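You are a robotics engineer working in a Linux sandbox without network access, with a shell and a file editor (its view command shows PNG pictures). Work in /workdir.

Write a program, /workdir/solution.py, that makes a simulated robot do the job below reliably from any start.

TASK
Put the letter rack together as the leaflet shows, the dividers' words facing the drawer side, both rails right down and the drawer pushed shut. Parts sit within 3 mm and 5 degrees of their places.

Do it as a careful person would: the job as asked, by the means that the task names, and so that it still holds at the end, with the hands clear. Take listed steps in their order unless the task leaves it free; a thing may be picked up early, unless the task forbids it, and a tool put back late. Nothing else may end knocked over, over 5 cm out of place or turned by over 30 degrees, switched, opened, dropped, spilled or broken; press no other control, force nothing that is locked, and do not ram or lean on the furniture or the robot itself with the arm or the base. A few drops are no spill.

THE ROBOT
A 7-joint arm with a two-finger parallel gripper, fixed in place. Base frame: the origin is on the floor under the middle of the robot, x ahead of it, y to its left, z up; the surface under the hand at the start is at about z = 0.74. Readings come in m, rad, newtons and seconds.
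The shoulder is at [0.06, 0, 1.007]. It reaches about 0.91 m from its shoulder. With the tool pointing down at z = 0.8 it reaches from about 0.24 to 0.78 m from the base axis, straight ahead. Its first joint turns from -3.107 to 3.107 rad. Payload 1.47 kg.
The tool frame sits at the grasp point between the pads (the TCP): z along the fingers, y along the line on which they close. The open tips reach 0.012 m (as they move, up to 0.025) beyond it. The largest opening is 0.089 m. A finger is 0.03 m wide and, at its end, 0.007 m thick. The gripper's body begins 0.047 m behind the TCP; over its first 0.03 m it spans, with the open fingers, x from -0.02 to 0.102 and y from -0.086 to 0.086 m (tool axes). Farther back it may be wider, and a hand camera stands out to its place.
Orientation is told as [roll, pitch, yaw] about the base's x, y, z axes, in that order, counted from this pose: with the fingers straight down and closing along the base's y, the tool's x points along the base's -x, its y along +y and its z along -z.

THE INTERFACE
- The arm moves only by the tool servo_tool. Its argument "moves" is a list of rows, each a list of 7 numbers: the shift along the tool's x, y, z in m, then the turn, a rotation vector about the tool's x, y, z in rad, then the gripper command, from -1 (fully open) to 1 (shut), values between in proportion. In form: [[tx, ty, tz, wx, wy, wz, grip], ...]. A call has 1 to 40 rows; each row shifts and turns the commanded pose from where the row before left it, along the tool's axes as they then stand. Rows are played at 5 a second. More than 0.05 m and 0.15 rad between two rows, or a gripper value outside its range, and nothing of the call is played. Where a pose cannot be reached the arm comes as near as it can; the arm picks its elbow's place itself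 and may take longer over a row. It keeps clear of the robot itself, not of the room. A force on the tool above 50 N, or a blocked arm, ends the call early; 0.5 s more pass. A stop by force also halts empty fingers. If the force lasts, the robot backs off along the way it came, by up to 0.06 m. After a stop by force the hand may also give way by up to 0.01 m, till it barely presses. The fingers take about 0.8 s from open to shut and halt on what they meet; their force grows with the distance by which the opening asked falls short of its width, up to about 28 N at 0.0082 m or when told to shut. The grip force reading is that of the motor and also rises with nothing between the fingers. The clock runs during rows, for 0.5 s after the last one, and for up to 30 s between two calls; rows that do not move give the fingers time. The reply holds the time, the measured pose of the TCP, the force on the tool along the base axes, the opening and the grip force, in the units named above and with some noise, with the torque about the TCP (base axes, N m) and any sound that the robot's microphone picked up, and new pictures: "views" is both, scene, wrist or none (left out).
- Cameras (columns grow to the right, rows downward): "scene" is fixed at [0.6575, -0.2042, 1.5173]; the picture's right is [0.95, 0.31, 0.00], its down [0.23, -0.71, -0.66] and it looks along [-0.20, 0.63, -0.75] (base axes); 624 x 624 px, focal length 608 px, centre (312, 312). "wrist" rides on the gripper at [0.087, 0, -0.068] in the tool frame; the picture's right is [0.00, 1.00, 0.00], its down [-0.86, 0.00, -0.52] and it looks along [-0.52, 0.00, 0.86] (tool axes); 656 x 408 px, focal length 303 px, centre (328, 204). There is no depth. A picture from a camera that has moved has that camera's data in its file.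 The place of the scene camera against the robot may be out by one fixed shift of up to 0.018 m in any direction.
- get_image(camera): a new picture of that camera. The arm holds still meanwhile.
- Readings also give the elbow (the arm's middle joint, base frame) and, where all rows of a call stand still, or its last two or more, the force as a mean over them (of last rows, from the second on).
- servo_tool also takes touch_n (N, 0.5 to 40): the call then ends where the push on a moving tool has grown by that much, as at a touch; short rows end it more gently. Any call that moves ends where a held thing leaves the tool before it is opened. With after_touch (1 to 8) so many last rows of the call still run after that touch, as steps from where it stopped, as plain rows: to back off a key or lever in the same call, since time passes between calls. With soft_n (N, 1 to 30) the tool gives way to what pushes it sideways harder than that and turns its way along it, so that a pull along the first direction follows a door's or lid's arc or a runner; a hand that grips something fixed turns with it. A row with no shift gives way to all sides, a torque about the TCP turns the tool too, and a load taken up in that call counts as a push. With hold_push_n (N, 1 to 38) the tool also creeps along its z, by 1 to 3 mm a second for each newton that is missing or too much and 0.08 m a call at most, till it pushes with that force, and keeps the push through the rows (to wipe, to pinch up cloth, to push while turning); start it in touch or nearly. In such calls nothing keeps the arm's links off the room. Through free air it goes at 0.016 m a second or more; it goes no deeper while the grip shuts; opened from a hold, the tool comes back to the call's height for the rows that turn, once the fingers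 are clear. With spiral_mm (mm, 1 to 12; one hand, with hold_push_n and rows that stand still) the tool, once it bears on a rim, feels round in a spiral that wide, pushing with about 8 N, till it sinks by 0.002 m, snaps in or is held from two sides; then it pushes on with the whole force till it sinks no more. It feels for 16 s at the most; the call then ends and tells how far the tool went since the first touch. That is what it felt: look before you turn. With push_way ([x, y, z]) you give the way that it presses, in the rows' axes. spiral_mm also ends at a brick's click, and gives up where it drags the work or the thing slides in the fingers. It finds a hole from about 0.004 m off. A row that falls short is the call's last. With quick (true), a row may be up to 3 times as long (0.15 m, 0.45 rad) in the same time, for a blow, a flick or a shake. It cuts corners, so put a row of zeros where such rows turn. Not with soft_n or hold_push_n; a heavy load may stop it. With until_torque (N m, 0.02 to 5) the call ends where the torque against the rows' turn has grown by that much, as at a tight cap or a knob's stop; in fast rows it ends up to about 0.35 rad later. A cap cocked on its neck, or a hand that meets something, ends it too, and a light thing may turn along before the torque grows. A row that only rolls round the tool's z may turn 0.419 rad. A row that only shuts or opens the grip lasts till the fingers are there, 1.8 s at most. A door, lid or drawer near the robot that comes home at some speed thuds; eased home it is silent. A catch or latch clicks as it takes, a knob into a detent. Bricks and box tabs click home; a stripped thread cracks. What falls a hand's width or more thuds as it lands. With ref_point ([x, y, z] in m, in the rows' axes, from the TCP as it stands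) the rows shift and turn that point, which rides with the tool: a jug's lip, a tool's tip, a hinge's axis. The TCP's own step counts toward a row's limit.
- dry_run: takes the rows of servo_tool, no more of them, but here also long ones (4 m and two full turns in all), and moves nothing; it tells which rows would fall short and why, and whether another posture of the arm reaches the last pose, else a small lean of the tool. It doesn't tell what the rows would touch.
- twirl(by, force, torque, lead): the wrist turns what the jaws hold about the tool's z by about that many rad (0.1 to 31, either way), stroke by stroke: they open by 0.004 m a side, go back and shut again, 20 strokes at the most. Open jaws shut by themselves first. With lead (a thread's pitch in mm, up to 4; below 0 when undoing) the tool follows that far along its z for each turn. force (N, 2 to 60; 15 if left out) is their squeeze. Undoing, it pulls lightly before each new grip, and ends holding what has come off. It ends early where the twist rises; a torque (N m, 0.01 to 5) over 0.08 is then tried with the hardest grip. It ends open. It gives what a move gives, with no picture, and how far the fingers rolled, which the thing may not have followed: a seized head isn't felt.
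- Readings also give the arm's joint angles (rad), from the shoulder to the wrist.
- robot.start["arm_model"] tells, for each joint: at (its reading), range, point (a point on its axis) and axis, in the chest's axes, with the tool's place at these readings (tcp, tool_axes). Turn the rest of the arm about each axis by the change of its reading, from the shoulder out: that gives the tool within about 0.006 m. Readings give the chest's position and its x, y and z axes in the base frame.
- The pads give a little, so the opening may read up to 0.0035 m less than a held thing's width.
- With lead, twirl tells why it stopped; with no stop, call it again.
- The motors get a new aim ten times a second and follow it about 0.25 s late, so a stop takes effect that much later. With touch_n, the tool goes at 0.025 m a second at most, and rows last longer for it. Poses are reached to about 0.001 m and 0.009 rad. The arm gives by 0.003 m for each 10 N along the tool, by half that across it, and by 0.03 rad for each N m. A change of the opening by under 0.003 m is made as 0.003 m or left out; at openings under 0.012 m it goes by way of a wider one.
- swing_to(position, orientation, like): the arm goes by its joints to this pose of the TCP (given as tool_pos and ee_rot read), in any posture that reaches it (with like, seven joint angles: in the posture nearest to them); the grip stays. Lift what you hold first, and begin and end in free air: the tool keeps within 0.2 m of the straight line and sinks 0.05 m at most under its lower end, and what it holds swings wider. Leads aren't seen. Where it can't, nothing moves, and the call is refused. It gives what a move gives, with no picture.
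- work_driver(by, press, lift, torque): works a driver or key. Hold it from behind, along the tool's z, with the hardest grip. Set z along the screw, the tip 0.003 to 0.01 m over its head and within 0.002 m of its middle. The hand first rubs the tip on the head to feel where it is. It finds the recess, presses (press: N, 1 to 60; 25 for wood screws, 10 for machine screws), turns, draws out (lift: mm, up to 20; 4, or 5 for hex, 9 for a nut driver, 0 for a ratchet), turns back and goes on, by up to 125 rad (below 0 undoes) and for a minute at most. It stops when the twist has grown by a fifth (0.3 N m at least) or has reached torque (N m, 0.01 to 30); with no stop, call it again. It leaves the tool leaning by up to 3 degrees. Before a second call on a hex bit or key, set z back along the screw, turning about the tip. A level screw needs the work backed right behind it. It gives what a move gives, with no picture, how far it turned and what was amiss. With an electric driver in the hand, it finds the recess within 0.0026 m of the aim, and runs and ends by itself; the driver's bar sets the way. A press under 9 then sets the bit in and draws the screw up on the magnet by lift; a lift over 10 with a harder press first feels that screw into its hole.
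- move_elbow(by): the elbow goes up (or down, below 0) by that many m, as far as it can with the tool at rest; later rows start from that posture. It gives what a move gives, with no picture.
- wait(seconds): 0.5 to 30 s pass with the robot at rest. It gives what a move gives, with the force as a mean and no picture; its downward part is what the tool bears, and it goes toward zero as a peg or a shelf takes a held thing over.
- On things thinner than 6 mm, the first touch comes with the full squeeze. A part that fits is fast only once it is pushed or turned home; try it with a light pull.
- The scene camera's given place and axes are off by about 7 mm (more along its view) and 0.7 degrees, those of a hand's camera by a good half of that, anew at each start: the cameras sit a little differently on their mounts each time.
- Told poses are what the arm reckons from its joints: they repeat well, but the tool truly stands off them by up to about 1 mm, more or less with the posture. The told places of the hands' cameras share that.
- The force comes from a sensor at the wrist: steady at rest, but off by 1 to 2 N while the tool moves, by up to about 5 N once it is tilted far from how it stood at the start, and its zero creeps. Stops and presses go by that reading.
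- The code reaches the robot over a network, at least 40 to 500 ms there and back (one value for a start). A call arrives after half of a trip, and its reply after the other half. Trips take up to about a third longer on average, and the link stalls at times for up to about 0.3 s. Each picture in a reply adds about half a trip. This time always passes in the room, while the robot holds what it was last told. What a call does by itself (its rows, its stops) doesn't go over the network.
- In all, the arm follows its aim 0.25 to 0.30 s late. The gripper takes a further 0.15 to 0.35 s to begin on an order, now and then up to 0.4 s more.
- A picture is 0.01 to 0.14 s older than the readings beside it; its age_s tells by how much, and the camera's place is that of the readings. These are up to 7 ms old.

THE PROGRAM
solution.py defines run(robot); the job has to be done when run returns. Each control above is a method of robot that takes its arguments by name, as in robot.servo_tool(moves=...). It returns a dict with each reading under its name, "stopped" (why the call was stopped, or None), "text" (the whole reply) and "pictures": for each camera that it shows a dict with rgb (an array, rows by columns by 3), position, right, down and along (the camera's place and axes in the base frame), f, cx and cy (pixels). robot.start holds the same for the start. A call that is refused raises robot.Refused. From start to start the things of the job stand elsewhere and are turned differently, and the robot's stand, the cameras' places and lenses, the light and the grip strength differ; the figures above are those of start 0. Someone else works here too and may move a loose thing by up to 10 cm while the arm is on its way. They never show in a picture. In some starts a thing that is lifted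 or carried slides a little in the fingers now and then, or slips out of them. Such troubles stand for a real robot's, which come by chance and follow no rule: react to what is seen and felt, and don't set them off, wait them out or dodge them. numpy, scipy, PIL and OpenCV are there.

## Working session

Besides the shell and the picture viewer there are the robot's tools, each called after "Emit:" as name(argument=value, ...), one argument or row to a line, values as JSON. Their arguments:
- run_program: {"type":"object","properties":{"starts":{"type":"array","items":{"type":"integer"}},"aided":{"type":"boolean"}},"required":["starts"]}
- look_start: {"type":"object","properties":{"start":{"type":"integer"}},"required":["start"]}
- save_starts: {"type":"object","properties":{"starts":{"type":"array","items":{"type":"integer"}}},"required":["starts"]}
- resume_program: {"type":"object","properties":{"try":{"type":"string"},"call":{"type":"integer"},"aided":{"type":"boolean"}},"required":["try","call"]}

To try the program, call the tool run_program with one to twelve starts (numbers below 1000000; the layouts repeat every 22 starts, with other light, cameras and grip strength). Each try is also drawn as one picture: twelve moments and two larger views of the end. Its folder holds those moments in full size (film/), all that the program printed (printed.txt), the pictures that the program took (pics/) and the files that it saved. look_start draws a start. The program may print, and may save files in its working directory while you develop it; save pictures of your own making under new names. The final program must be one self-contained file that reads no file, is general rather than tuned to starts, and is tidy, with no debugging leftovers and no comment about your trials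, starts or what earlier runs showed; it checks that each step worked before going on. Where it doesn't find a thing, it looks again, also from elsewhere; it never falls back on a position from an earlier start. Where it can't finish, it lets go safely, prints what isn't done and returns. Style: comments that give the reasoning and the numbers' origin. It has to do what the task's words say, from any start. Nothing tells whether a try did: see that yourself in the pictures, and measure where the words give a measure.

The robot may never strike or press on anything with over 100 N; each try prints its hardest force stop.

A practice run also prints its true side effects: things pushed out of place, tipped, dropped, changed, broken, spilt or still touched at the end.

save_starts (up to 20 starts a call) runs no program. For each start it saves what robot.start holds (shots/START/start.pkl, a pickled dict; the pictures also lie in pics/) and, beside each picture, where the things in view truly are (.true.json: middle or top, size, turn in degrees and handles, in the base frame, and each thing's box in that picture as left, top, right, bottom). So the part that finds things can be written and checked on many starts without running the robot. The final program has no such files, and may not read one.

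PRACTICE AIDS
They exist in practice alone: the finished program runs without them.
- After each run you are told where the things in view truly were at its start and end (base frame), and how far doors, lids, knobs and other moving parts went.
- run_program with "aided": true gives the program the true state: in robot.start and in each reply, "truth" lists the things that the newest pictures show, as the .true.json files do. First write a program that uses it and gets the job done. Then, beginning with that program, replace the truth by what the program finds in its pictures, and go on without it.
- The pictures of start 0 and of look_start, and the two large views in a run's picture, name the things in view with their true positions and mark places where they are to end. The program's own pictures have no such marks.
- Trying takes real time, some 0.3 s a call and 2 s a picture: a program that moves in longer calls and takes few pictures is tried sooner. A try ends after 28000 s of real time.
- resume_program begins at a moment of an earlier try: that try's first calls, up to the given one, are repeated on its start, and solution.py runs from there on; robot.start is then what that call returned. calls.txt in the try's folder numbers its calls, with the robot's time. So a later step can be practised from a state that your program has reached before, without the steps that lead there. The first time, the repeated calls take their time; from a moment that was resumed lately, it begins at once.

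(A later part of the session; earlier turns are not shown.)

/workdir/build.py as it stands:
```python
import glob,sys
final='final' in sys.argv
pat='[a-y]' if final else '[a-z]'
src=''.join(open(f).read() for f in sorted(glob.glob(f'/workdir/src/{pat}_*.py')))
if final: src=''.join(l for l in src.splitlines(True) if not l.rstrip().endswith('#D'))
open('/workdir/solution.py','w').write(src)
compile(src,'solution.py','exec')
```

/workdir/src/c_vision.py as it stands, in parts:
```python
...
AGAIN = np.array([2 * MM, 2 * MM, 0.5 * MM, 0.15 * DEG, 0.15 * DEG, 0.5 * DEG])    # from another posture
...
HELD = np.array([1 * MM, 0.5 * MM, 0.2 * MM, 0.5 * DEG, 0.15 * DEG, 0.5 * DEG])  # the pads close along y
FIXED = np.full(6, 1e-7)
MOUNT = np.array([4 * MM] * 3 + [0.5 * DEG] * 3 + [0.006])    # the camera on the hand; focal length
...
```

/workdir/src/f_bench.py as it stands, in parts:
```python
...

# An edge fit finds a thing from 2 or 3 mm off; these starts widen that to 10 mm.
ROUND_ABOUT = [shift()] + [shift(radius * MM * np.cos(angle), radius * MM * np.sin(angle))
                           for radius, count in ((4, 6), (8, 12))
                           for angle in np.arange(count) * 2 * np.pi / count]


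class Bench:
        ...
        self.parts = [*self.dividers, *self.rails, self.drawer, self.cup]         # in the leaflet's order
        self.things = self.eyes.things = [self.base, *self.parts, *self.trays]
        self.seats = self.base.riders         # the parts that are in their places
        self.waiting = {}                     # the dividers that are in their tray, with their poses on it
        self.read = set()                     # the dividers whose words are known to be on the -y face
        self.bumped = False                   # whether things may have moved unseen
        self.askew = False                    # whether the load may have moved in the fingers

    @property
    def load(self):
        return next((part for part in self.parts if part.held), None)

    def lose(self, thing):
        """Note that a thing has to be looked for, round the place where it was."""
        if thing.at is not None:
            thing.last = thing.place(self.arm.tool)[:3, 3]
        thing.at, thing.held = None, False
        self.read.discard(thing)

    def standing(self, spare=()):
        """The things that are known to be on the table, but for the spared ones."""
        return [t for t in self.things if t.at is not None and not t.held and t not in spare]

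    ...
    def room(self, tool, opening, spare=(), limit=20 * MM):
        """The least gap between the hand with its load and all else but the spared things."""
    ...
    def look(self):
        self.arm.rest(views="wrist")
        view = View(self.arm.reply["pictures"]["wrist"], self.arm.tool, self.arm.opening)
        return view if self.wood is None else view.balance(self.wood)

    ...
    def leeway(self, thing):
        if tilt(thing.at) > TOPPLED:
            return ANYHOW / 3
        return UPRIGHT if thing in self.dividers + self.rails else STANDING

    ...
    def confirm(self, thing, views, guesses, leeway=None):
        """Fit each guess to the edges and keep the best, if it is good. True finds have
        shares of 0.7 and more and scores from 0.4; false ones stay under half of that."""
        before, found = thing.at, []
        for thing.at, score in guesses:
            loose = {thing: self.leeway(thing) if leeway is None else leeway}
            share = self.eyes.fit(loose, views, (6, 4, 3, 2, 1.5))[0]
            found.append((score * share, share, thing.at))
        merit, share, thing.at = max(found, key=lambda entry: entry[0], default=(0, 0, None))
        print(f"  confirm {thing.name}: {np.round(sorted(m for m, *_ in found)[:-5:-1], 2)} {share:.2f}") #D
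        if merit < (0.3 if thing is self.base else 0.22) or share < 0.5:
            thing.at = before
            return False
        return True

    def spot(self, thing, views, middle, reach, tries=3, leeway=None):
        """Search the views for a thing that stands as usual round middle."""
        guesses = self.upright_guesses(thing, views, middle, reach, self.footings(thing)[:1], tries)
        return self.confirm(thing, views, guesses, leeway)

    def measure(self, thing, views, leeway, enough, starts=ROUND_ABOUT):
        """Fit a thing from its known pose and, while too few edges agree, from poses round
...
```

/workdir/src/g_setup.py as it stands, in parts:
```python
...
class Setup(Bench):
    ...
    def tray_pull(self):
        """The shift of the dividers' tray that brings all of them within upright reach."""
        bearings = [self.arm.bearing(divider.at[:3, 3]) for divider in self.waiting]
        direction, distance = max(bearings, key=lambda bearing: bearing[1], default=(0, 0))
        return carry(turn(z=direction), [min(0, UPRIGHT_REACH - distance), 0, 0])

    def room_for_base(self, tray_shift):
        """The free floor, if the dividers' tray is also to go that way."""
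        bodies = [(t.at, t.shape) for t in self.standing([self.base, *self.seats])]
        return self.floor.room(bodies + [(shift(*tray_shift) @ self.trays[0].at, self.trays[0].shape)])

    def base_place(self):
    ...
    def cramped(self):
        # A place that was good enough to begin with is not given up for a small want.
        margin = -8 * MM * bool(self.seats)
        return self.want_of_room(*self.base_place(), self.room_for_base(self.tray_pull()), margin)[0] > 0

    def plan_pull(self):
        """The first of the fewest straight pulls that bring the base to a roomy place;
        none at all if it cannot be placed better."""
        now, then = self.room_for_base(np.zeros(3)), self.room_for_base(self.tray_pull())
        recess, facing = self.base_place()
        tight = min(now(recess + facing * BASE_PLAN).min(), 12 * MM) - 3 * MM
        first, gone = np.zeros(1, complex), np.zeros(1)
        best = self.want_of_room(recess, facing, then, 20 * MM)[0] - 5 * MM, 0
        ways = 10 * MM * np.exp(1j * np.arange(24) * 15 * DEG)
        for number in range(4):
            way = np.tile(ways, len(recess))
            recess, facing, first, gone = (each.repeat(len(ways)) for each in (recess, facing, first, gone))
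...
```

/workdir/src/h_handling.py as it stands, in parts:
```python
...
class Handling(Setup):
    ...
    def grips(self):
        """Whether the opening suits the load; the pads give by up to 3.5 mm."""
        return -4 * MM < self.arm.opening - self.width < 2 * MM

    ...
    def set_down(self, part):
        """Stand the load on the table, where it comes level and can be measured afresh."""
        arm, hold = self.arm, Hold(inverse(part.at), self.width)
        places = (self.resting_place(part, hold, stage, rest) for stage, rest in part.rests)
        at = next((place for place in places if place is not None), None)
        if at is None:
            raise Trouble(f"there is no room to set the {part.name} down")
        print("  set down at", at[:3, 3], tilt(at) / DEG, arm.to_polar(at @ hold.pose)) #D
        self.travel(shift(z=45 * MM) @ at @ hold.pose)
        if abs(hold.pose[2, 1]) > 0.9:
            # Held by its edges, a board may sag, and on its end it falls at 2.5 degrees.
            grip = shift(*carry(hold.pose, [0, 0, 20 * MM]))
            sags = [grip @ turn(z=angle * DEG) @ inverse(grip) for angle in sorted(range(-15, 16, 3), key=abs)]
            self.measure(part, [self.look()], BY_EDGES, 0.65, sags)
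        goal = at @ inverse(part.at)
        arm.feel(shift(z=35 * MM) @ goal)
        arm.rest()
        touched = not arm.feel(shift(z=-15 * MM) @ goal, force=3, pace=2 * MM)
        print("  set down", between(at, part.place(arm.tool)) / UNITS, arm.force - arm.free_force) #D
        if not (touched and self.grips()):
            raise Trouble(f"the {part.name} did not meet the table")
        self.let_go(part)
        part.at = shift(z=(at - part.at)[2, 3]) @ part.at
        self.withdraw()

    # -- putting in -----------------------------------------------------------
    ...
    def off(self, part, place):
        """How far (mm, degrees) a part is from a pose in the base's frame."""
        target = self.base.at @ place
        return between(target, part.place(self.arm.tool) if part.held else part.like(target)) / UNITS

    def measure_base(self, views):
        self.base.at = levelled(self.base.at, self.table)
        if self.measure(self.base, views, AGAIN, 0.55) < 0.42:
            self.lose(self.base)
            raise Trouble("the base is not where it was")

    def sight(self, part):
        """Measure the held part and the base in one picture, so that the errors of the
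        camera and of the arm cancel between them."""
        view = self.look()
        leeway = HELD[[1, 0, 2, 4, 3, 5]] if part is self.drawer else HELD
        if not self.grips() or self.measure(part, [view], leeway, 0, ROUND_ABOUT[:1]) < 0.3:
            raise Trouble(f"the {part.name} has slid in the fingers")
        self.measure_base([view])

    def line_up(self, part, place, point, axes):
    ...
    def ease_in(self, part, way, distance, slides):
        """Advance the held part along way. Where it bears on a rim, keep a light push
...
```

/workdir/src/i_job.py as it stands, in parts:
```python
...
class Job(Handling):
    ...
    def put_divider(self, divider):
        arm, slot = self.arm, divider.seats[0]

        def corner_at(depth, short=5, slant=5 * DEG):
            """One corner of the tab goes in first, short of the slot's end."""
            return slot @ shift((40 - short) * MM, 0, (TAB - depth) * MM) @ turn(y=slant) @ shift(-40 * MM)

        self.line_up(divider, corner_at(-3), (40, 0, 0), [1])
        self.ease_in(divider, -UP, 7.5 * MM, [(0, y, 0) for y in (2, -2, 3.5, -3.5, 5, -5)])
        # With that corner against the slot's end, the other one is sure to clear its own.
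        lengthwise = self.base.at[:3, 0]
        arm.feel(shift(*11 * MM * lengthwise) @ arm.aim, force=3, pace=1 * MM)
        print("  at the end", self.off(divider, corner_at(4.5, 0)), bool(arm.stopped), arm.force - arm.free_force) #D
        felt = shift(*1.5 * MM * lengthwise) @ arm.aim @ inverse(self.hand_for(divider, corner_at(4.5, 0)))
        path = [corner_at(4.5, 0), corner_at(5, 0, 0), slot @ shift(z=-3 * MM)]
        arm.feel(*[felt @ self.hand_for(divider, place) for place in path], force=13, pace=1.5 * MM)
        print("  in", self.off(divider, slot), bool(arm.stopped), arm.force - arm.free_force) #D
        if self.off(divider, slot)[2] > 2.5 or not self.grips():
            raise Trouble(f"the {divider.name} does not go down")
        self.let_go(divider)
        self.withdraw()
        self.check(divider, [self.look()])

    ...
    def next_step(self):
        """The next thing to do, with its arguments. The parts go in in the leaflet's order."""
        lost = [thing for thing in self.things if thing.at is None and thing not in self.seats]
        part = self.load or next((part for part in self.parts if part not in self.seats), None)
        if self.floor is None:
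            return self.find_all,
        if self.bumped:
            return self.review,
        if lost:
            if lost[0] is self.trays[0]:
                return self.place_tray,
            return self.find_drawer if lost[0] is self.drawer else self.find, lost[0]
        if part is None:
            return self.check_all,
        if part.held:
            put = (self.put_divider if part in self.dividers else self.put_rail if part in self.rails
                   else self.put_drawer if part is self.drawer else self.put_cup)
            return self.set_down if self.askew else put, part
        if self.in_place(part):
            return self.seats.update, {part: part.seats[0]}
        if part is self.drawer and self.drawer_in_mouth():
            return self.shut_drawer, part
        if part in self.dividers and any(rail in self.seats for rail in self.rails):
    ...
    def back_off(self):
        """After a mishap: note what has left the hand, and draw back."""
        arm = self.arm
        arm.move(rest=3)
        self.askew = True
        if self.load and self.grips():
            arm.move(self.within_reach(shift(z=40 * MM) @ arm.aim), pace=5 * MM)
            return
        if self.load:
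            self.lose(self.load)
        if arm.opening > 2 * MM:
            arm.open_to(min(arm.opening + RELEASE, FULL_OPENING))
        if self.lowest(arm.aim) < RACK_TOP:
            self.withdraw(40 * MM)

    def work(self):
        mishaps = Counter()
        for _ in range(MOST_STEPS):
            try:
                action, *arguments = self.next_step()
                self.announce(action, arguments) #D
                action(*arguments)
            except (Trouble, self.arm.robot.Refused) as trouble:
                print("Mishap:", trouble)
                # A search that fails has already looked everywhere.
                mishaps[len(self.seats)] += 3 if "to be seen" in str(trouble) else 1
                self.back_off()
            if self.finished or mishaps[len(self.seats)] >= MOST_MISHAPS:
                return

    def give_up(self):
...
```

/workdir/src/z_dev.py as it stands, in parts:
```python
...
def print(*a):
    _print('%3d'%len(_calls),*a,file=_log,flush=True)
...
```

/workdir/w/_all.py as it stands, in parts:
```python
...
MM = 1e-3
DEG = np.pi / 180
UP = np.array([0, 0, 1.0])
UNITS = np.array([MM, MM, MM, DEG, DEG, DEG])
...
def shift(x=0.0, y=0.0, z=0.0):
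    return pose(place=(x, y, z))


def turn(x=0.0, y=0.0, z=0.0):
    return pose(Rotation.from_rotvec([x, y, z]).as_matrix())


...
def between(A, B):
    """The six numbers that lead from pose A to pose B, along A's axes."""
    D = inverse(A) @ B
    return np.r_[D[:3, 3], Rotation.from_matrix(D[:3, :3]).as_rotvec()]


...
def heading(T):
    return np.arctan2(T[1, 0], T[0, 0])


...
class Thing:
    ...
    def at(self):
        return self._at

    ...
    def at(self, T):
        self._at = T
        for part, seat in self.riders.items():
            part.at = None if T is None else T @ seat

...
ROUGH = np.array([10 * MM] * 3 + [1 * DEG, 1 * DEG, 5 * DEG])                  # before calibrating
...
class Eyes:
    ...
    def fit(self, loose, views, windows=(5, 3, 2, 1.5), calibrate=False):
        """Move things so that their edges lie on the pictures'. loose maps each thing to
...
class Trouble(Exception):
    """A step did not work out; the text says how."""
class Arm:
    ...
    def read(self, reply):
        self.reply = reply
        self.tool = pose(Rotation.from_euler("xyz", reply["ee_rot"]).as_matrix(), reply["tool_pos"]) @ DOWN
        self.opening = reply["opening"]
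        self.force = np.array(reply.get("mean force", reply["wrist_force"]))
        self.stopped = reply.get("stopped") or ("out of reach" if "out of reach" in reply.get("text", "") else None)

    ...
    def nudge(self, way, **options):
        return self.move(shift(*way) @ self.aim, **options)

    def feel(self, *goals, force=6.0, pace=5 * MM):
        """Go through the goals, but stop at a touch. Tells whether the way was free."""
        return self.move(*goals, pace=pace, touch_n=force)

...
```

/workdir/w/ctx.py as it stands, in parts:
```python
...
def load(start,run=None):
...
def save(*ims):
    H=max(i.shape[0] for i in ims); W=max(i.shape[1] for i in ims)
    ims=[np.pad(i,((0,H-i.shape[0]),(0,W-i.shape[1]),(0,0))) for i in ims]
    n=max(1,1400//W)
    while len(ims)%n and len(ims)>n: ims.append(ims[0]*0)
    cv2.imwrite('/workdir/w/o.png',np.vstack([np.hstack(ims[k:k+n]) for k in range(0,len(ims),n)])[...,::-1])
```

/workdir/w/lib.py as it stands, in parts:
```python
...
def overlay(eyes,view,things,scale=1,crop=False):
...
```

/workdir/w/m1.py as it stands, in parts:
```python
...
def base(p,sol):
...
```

View /workdir/w/o.png

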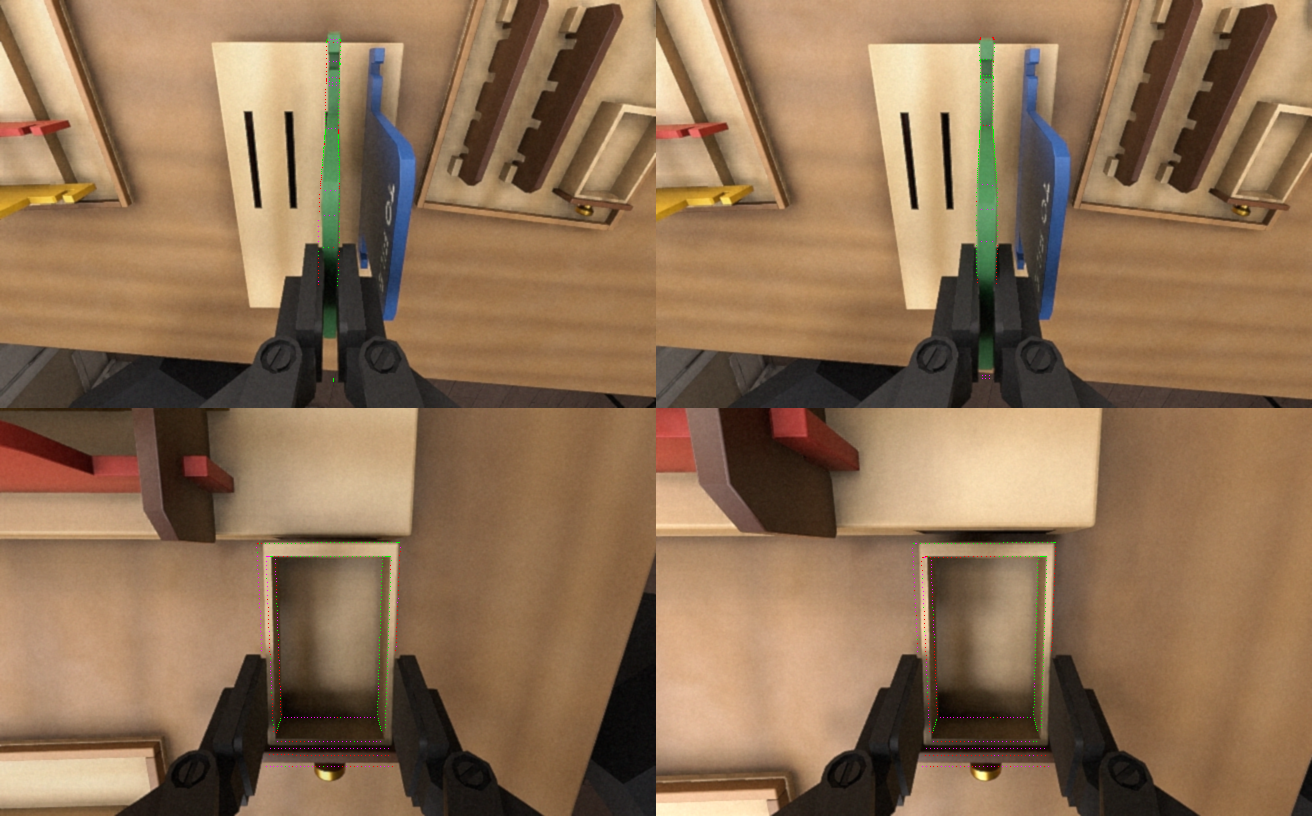

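```bash
cd /workdir/w && cat > q.py <<'E'
from ctx import *
for run,st in [('020','25'),('020','22'),('020','23'),('020','24')]:
    L,J,view,state=load(st,run)
    seen=set()
    for n,f in enumerate(L['fits']):
        name=list(f['loose'])[0]
        if not f['before'][name][1] or f['call'] in seen: continue
        seen.add(f['call']); 
        if f['call']-2 in seen: continue
        state(f['call'],0); t=[t for t in J.things if t.name==name][0]; v=view(f['call']); known=t.at
        out=[]
        lee=np.array([2*MM,.5*MM,3*MM,.5*DEG,2*DEG,.5*DEG])
        if t is J.drawer: lee=lee[[1,0,2,4,3,5]]
        for dz in (0,3,6,9,12,16,20,24):
            t.at=known@shift(z=-dz*MM)
            q=J.eyes.fit({t:lee},[v])[0]; out.append((q,dz,between(known,t.at)/UNITS))
        b=max(out,key=lambda e:e[0])
        print(st,f['call'],'%14s'%name,'old %.2f'%f['q'][0],'| z0 %.2f'%out[0][0],out[0][2].round(1),'| best %.2f'%b[0],b[1],b[2].round(1))
E
python q.py
```

```text
25 40   blue divider old 0.79 | z0 0.88 [ 1.   0.2  0.2 -0.  -0.6 -0. ] | best 0.89 3 [ 1.2  0.  -2.3 -0.  -0.9 -0.1]
25 77  green divider old 0.58 | z0 0.46 [-0.2  0.7 -3.7  0.8  0.8 -1.1] | best 0.71 16 [  0.9   1.1 -16.8   0.7  -0.6  -1. ]
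25 97  green divider old 0.69 | z0 0.84 [ 1.8  0.1 -1.  -0.1 -1.9 -0.1] | best 0.84 9 [ 1.1  0.2 -7.3  0.  -0.5 -0. ]
25 129  green divider old 0.79 | z0 0.81 [ 0.5  0.   0.4 -0.1 -0.7 -0.1] | best 0.81 0 [ 0.5  0.   0.4 -0.1 -0.7 -0.1]
25 195 yellow divider old 0.79 | z0 0.85 [-0.1  0.1 -1.8  0.   0.3 -0.2] | best 0.86 6 [-0.1  0.1 -2.6  0.   0.4 -0.2]
25 216    red divider old 0.77 | z0 0.71 [ 0.   0.1  0.5 -0.1 -0.  -0.1] | best 0.74 6 [ 0.1  0.  -1.9 -0.1  0.3 -0.2]
25 237     first rail old 0.82 | z0 0.80 [ 0.5 -0.1  0.8  0.2  0.2 -0. ] | best 0.80 0 [ 0.5 -0.1  0.8  0.2  0.2 -0. ]
25 264    second rail old 0.71 | z0 0.70 [ 0.3 -0.1 -1.   0.2 -0.7 -0.1] | best 0.72 3 [ 0.2 -0.  -1.5  0.2 -0.9 -0.1]
25 298         drawer old 0.38 | z0 0.47 [ 0.5 -0.9  0.2 -5.   0.2 -0.1] | best 0.70 3 [ 0.1  0.2 -3.  -2.4  0.2 -0.1]
25 367         drawer old 0.69 | z0 0.71 [0.1 0.3 0.5 0.5 0.2 0.2] | best 0.71 0 [0.1 0.3 0.5 0.5 0.2 0.2]
25 395        pen cup old 0.83 | z0 0.83 [ 0.1  0.1  0.1  0.4  0.  -0. ] | best 0.83 0 [ 0.1  0.1  0.1  0.4  0.  -0. ]
22 48   blue divider old 0.70 | z0 0.82 [-0.2 -0.3 -2.7 -0.1  0.8 -0. ] | best 0.85 3 [ 0.  -0.3 -3.8 -0.1  0.7 -0. ]
22 86  green divider old 0.84 | z0 0.78 [ 0.4  0.3  0.3  0.  -0.1 -0.1] | best 0.85 3 [ 0.3  0.3 -2.6 -0.  -0.8 -0.1]
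22 123 yellow divider old 0.83 | z0 0.76 [-0.7  0.1  1.2  0.   0.1  0.3] | best 0.84 3 [-0.9  0.1 -2.   0.1  1.1  0.2]
22 147    red divider old 0.76 | z0 0.79 [-0.1 -0.2  0.6  0.1  0.   0.1] | best 0.79 0 [-0.1 -0.2  0.6  0.1  0.   0.1]
22 172     first rail old 0.79 | z0 0.78 [-0.   0.1  0.1 -0.1  0.4  0. ] | best 0.78 0 [-0.   0.1  0.1 -0.1  0.4  0. ]
22 205    second rail old 0.80 | z0 0.82 [ 0.1  0.2  0.2 -0.1  0.4  0.1] | best 0.82 0 [ 0.1  0.2  0.2 -0.1  0.4  0.1]
22 232         drawer old 0.56 | z0 0.75 [-0.2  0.1 -1.5 -1.5 -0.  -0. ] | best 0.75 0 [-0.2  0.1 -1.5 -1.5 -0.  -0. ]
22 285         drawer old 0.65 | z0 0.80 [-0.2  0.7  0.7 -0.5  0.   0.1] | best 0.80 3 [-0.2  0.7  0.7 -0.5  0.   0.1]
22 317        pen cup old 0.91 | z0 0.90 [ 0.3  0.5  0.5  0.4  0.1 -0. ] | best 0.90 0 [ 0.3  0.5  0.5  0.4  0.1 -0. ]
23 34   blue divider old 0.82 | z0 0.83 [ 0.3 -0.   0.3 -0.1 -0.2 -0.2] | best 0.83 0 [ 0.3 -0.   0.3 -0.1 -0.2 -0.2]
23 71  green divider old 0.88 | z0 0.88 [ 0.1  0.2 -1.3 -0.1  0.4 -0.1] | best 0.88 0 [ 0.1  0.2 -1.3 -0.1  0.4 -0.1]
23 95 yellow divider old 0.90 | z0 0.92 [-0.1  0.   0.9 -0.1 -0.1 -0.2] | best 0.92 0 [-0.1  0.   0.9 -0.1 -0.1 -0.2]
23 115    red divider old 0.87 | z0 0.88 [ 0.   0.1 -0.6 -0.1  0.1 -0.2] | best 0.88 0 [ 0.   0.1 -0.6 -0.1  0.1 -0.2]
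23 139     first rail old 0.79 | z0 0.71 [ 1.4 -0.1 -0.6  0.3 -1.4 -0. ] | best 0.75 6 [ 0.9 -0.1 -2.7  0.3 -2.2 -0.1]
23 163    second rail old 0.78 | z0 0.82 [-0.9 -0.1  1.5  0.1  1.4 -0.3] | best 0.82 0 [-0.9 -0.1  1.5  0.1  1.4 -0.3]
23 191         drawer old 0.54 | z0 0.67 [0.3 0.4 0.8 0.7 0.2 0.1] | best 0.67 0 [0.3 0.4 0.8 0.7 0.2 0.1]
23 221        pen cup old 0.83 | z0 0.85 [-0.1 -0.   0.5  0.3  0.2  0. ] | best 0.85 0 [-0.1 -0.   0.5  0.3  0.2  0. ]
24 77   blue divider old 0.86 | z0 0.79 [ 0.  -0.2 -1.5 -0.1 -0.5  0.1] | best 0.84 3 [-1.  -0.1 -1.6 -0.1  0.5  0.1]
24 114  green divider old 0.70 | z0 0.69 [ 0.4  0.   0.1 -0.  -0.3  0. ] | best 0.78 6 [-0.6 -0.  -2.  -0.1  0.5  0. ]
24 138 yellow divider old 0.71 | z0 0.85 [-0.8  0.1 -0.1  0.   1.1  0.1] | best 0.85 0 [-0.8  0.1 -0.1  0.   1.1  0.1]
24 159    red divider old 0.67 | z0 0.68 [ 0.1  0.   0.  -0.1  0.2 -0.1] | best 0.79 9 [-0.4 -0.1 -2.6 -0.2  0.2 -0.1]
24 180     first rail old 0.75 | z0 0.75 [-0.1 -0.   0.5  0.  -0.   0.1] | best 0.75 0 [-0.1 -0.   0.5  0.  -0.   0.1]
24 207    second rail old 0.64 | z0 0.61 [-0.1 -0.   0.7  0.  -0.1  0.1] | best 0.68 6 [ 0.  -0.1 -5.7  0.1  0.   0. ]
24 232         drawer old 0.43 | z0 0.62 [ 0.1  0.6  1.2  0.6  0.  -0.1] | best 0.62 0 [ 0.1  0.6  1.2  0.6  0.  -0.1]
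24 258         drawer old 0.47 | z0 0.59 [ 0.2  0.2  0.6 -0.2 -0.1 -0.1] | best 0.59 0 [ 0.2  0.2  0.6 -0.2 -0.1 -0.1]
24 284         drawer old 0.50 | z0 0.63 [ 0.1  0.6  1.   0.7 -0.2 -0.2] | best 0.63 0 [ 0.1  0.6  1.   0.7 -0.2 -0.2]
24 311        pen cup old 0.75 | z0 0.71 [-0.1 -0.  -0.3  0.1  0.2 -0. ] | best 0.71 0 [-0.1 -0.  -0.3  0.1  0.2 -0. ]
```

```bash
cd /workdir/w && cat > q.py <<'E'
from ctx import *
ims=[]
L,J,view,state=load('24','020')
for c in (232,234):
    f=state(c,1,'after'); ims.append(overlay(J.eyes,view(c),[J.base,*J.seats],1))
L,J,view,state=load('25','020')
for c in (330,348):
    print([ (np.round(f['q'],2), (f['after']['base'][0][:3,3]*1e3).round(), round(heading(f['after']['base'][0])/DEG)) for f in L['fits'] if f['call']==c])
    f=state(c,0,'after'); ims.append(overlay(J.eyes,view(c),[J.base,*J.seats],1))
save(*ims)
E
python q.py; grep -A1 '^330\|^348' ../runs/020_start25/dev.txt | cut -c1-120
```

```text
[(array([0.33]), array([410., 258., 739.]), -144), (array([0.2]), array([449., 389., 739.]), 39), (array([0.13]), array([513., 260., 739.]), 49), (array([0.22]), array([399., 270., 740.]), -131)]
[(array([0.34]), array([473., 239., 740.]), -109), (array([0.27]), array([494., 305., 740.]), 70), (array([0.23]), array([586., 276., 739.]), 69), (array([0.44]), array([477., 242., 740.]), -110)]
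330   confirm base: [0.14 0.13 0.08 0.06] 0.22
330   LOSE base  [417.598 250.143   0.15 ]
330 Mishap: the base did not come along
331 STEP find base t 1021.0
--
348   confirm base: [0.23 0.15 0.12 0.09] 0.44
348   LOSE base  [477.717 248.673   0.92 ]
348 Mishap: the base did not come along
349 STEP find base t 1080.3
```

View /workdir/w/o.png

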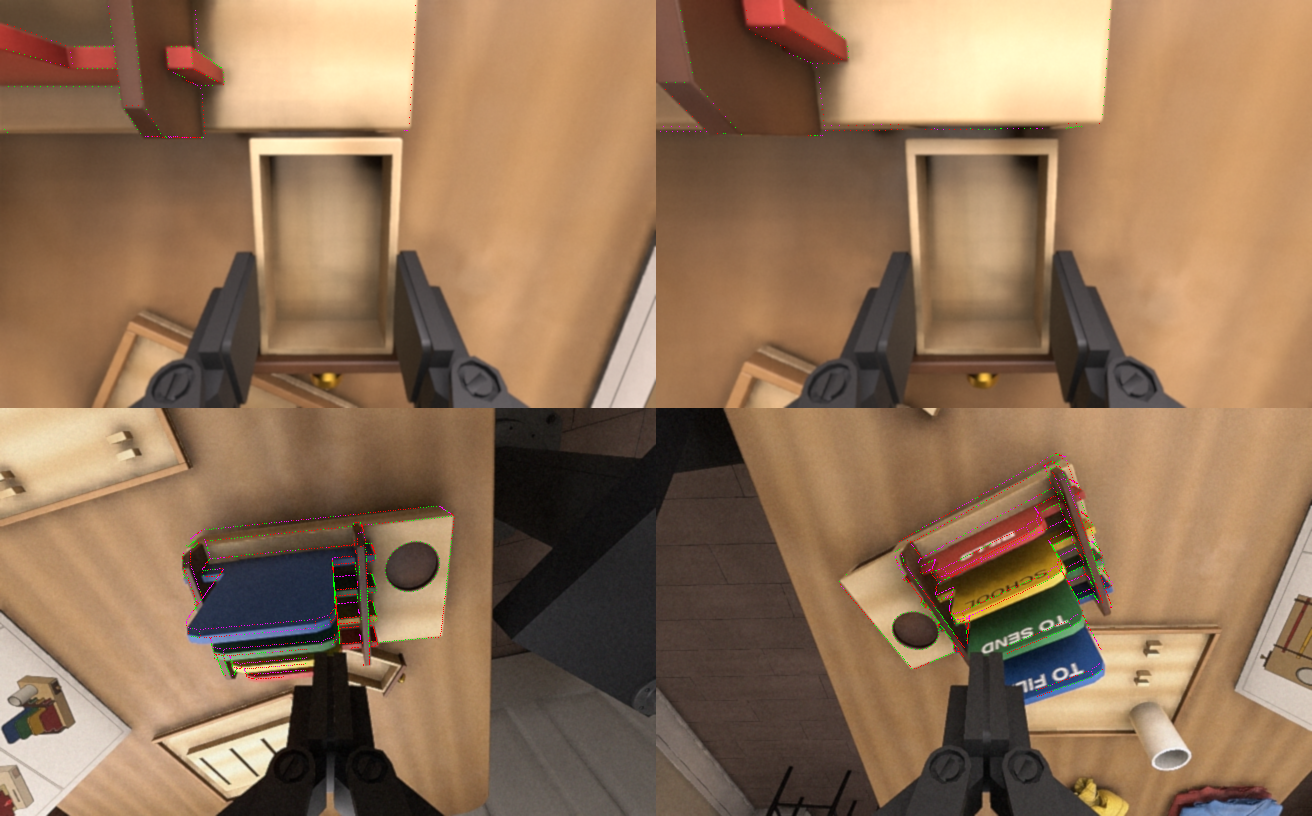

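```bash
cd /workdir && python - <<'E'
import re
def sub(f,a,b):
    s=open(f).read(); assert s.count(a)==1,(f,a,s.count(a)); open(f,'w').write(s.replace(a,b))
f='src/f_bench.py'
sub(f,'''# An edge fit finds a thing from 2 or 3 mm off; these starts widen that to 10 mm.
ROUND_ABOUT = [shift()] + [shift(radius * MM * np.cos(angle), radius * MM * np.sin(angle))
                           for radius, count in ((4, 6), (8, 12))
                           for angle in np.arange(count) * 2 * np.pi / count]
''','''# An edge fit finds a thing from 2 or 3 mm off; these starts widen that to 10 mm or 4 degrees.
ROUND_ABOUT = [shift(radius * MM * np.cos(angle), radius * MM * np.sin(angle)) @ turn(z=yaw * DEG)
               for radius, count, yaws in ((0, 1, [0]), (4, 6, [0, 3, -3]), (8, 12, [0]))
               for yaw in yaws for angle in np.arange(count) * 2 * np.pi / count]
''')
sub(f,'''            found.append((score * share, share, thing.at))
        merit, share, thing.at = max(found, key=lambda entry: entry[0], default=(0, 0, None))
        print(f"  confirm {thing.name}: {np.round(sorted(m for m, *_ in found)[:-5:-1], 2)} {share:.2f}") #D
        if merit < (0.3 if thing is self.base else 0.22) or share < 0.5:
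''','''            found.append((score, share, thing.at))
        score, share, thing.at = max(found, key=lambda entry: entry[0] * entry[1], default=(0, 0, None))
        if 0.25 < share < 0.65 and leeway is not ROUGH:
            share = self.measure(thing, views, self.leeway(thing), 0.65)
        print(f"  confirm {thing.name}: {np.round(sorted(m * q for m, q, _ in found)[:-5:-1], 2)} {score:.2f} {share:.2f}") #D
        if score * share < (0.3 if thing is self.base and not self.seats else 0.22) or share < 0.5:
''')
f='src/g_setup.py'
sub(f,'''    def room_for_base(self, tray_shift):
        """The free floor, if the dividers' tray is also to go that way."""
        bodies = [(t.at, t.shape) for t in self.standing([self.base, *self.seats])]
        return self.floor.room(bodies + [(shift(*tray_shift) @ self.trays[0].at, self.trays[0].shape)])
''','''    def room_for_base(self, later):
        """The free floor: now, or later, with the next part taken and the dividers' tray drawn in."""
        bodies = [(t.at, t.shape) for t in self.standing([self.base, *self.seats, later and self.next_part])]
        return self.floor.room(bodies + [(shift(*later * self.tray_pull()) @ self.trays[0].at, self.trays[0].shape)])
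''')
sub(f,"self.room_for_base(self.tray_pull()), margin)","self.room_for_base(later=True), margin)")
sub(f,"self.room_for_base(np.zeros(3)), self.room_for_base(self.tray_pull())","self.room_for_base(later=False), self.room_for_base(later=True)")
f='src/f_bench.py'
sub(f,'''    def lose(self, thing):''','''    @property
    def next_part(self):
        return self.load or next((part for part in self.parts if part not in self.seats), None)

    def lose(self, thing):''')
f='src/i_job.py'
sub(f,"        part = self.load or next((part for part in self.parts if part not in self.seats), None)\n","        part = self.next_part\n")
E
cd w && cat > q.py <<'E'
from ctx import *
L,J,view,state=load('25','020')
for c in (330,348):
    f=state(c,0,'before'); g=J.base.at
    t=time.time(); print(J.spot(J.base,[view(c)],g[:3,3],0.15,2), J.base.at[:3,3], heading(J.base.at)/DEG,time.time()-t)
E
python q.py
```

```text
  confirm base: [0.14 0.13 0.08 0.06] 0.63 0.22
False [0.412 0.256 0.739] -144.91759727780627 1.7871050834655762
  confirm base: [0.44 0.19 0.15 0.09] 0.52 0.84
True [0.476 0.239 0.74 ] -110.24029863560088 1.7935664653778076
```

```bash
cd /workdir && cat > w/ed.py <<'E'
def sub(f,a,b):
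    f='/workdir/src/'+f
    s=open(f).read(); assert s.count(a)==1,(f,a,s.count(a)); open(f,'w').write(s.replace(a,b))
E
cd w && python - <<'E'
from ed import sub
f='f_bench.py'
sub(f,'''        score, share, thing.at = max(found, key=lambda entry: entry[0] * entry[1], default=(0, 0, None))
        if 0.25 < share < 0.65 and leeway is not ROUGH:
            share = self.measure(thing, views, self.leeway(thing), 0.65)
''','''        # A fit that is half good may have caught on the neighbours of the right edges.
        for score, share, thing.at in sorted(found, key=lambda entry: -entry[1])[:1]:
            if 0.25 < share < 0.65 and leeway is not ROUGH:
                found.append((score, self.measure(thing, views, self.leeway(thing), 0.65), thing.at))
        score, share, thing.at = max(found, key=lambda entry: entry[0] * entry[1], default=(0, 0, None))
''')
f='h_handling.py'
sub(f,'''        if self.measure(self.base, views, AGAIN, 0.55) < 0.42:''','''        # Close pictures are blurred, so that as few as a third of the edges may count as clear.
        if self.measure(self.base, views, AGAIN, 0.55) < 0.3:''')
sub(f,'''        view = self.look()
        leeway = HELD[[1, 0, 2, 4, 3, 5]] if part is self.drawer else HELD
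        if not self.grips() or self.measure(part, [view], leeway, 0, ROUND_ABOUT[:1]) < 0.3:
            raise Trouble(f"the {part.name} has slid in the fingers")
        self.measure_base([view])
''','''        views, taken = [self.look()], part.at
        order = [1, 0, 2, 4, 3, 5] if part is self.drawer else slice(None)
        share = self.eyes.fit({part: HELD[order]}, views)[0]
        firm, part.at = part.at, taken
        slid = self.measure(part, views, SLID[order], 1, [shift(z=-sag * MM) for sag in range(0, 25, 4)])
        sag = -between(taken, part.at)[2]
        # A board is seen edge on, so its sag is known only to 3 mm.
        if slid < share + 0.08 or sag < (4.5 if self.width < 10 * MM else 1) * MM:
            part.at, slid, sag = firm, share, 0
        print(f"    sight {share:.2f} sag {sag / MM:.1f}") #D
        if not self.grips() or slid < 0.3 or sag > 10 * MM:
            raise Trouble(f"the {part.name} has slid in the fingers")
        self.measure_base(views)
''')
f='c_vision.py'
sub(f,'''FIXED = np.full''','''SLID = np.array([2 * MM, 0.5 * MM, 3 * MM, 0.5 * DEG, 2 * DEG, 0.5 * DEG])
FIXED = np.full''')
f='i_job.py'
sub(f,'''        self.ease_in(divider, -UP, 7.5 * MM, [(0, y, 0) for y in (2, -2, 3.5, -3.5, 5, -5)])
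        # With that corner against the slot's end, the other one is sure to clear its own.
        lengthwise = self.base.at[:3, 0]
        arm.feel(shift(*11 * MM * lengthwise) @ arm.aim, force=3, pace=1 * MM)
        print("  at the end", self.off(divider, corner_at(4.5, 0)), bool(arm.stopped), arm.force - arm.free_force) #D
''','''        self.ease_in(divider, -UP, 5.5 * MM, [(0, y, 0) for y in (2, -2, 3.5, -3.5, 5, -5)])
        # The other corner meets the base when this one is 7 mm in, whether the divider has slid or not.
        arm.feel(shift(z=-10 * MM) @ arm.aim, force=3, pace=1 * MM)
        print("  down", self.off(divider, corner_at(7)), bool(arm.stopped), arm.force - arm.free_force) #D
        arm.nudge(2.5 * MM * UP)
        # With the low corner against the slot's end, the other one is sure to clear its own.
        lengthwise = self.base.at[:3, 0]
        if arm.feel(shift(*12 * MM * lengthwise) @ arm.aim, force=3, pace=1 * MM):
            raise Trouble(f"the {divider.name} is not in its slot")
        print("  at the end", self.off(divider, corner_at(4.5, 0)), bool(arm.stopped), arm.force - arm.free_force) #D
''')
sub(f,'''        if self.off(divider, slot)[2] > 2.5 or not self.grips():''','''        if self.off(divider, felt @ slot)[2] > 2.5 or not self.grips():''') if 0 else None
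sub(f,'''        print("  in", self.off(divider, slot), bool(arm.stopped), arm.force - arm.free_force) #D
        if self.off(divider, slot)[2] > 2.5 or not self.grips():''','''        print("  in", self.off(divider, slot), felt[2, 3] / MM, bool(arm.stopped), arm.force - arm.free_force) #D
        # Caught on the slot's rim, it would stand 7 mm high.
        if self.off(divider, slot)[2] - felt[2, 3] / MM > 3.5 or not self.grips():''')
sub(f,'''                self.back_off()
''','''                self.back_off()
                # What goes wrong again may be due to something that has moved unseen.
                self.bumped |= mishaps[len(self.seats)] > 1 and not self.askew
''') if 0 else None
E
python q.py; grep -n "askew\|bumped" ../src/*.py
```

```text
    measure base 0.73 (1: 0.73) [ 0.005 -1.352  0.966  0.198  0.226  1.243]
  confirm base: [0.28 0.14 0.13 0.08] 0.38 0.73
True [0.41  0.259 0.74 ] -143.21164483613717 1.861785650253296
  confirm base: [0.44 0.19 0.15 0.09] 0.52 0.84
True [0.476 0.239 0.74 ] -110.24029863560088 1.6737942695617676
../src/f_bench.py:41:        self.bumped = False                   # whether things may have moved unseen
../src/f_bench.py:42:        self.askew = False                    # whether the load may have moved in the fingers
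../src/f_bench.py:112:        if far and not self.load or self.bumped or any(thing.at is None for thing in self.things):
../src/f_bench.py:115:        margin = (45 if self.load and self.askew else 20) * MM
../src/f_bench.py:133:                self.bumped = "left the tool" not in arm.stopped
../src/f_bench.py:349:            self.bumped = True
../src/f_bench.py:357:        self.bumped = False
../src/h_handling.py:111:        self.width, self.askew = hold.width, False
../src/h_handling.py:145:                    self.askew = True
../src/i_job.py:229:        if self.bumped:
../src/i_job.py:240:            return self.set_down if self.askew else put, part
../src/i_job.py:263:        self.askew = True
```

```bash
cd /workdir/w && python - <<'E'
from ed import sub
f='i_job.py'
sub(f,'''        if self.bumped:
            return self.review,
        if lost:
            if lost[0] is self.trays[0]:
                return self.place_tray,
            return self.find_drawer if lost[0] is self.drawer else self.find, lost[0]
''','''        if lost:
            if lost[0] is self.trays[0]:
                return self.place_tray,
            return self.find_drawer if lost[0] is self.drawer else self.find, lost[0]
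        if self.unsure:
            return self.review,
''')
sub(f,'''        if self.load:
            self.lose(self.load)
''','''        if self.load:
            self.lose(self.load)
        self.unsure = True
''')
f='h_handling.py'
sub(f,'''        part.at = shift(z=(at - part.at)[2, 3]) @ part.at
''','''        part.at = shift(z=(at - part.at)[2, 3]) @ part.at
        self.unsure = True
''')
E
cd .. && sed -i 's/self\.bumped/self.unsure/g' src/*.py && sed -i "s/bumped/unsure/" w/state.py && python build.py
```

```text
(no output)
```

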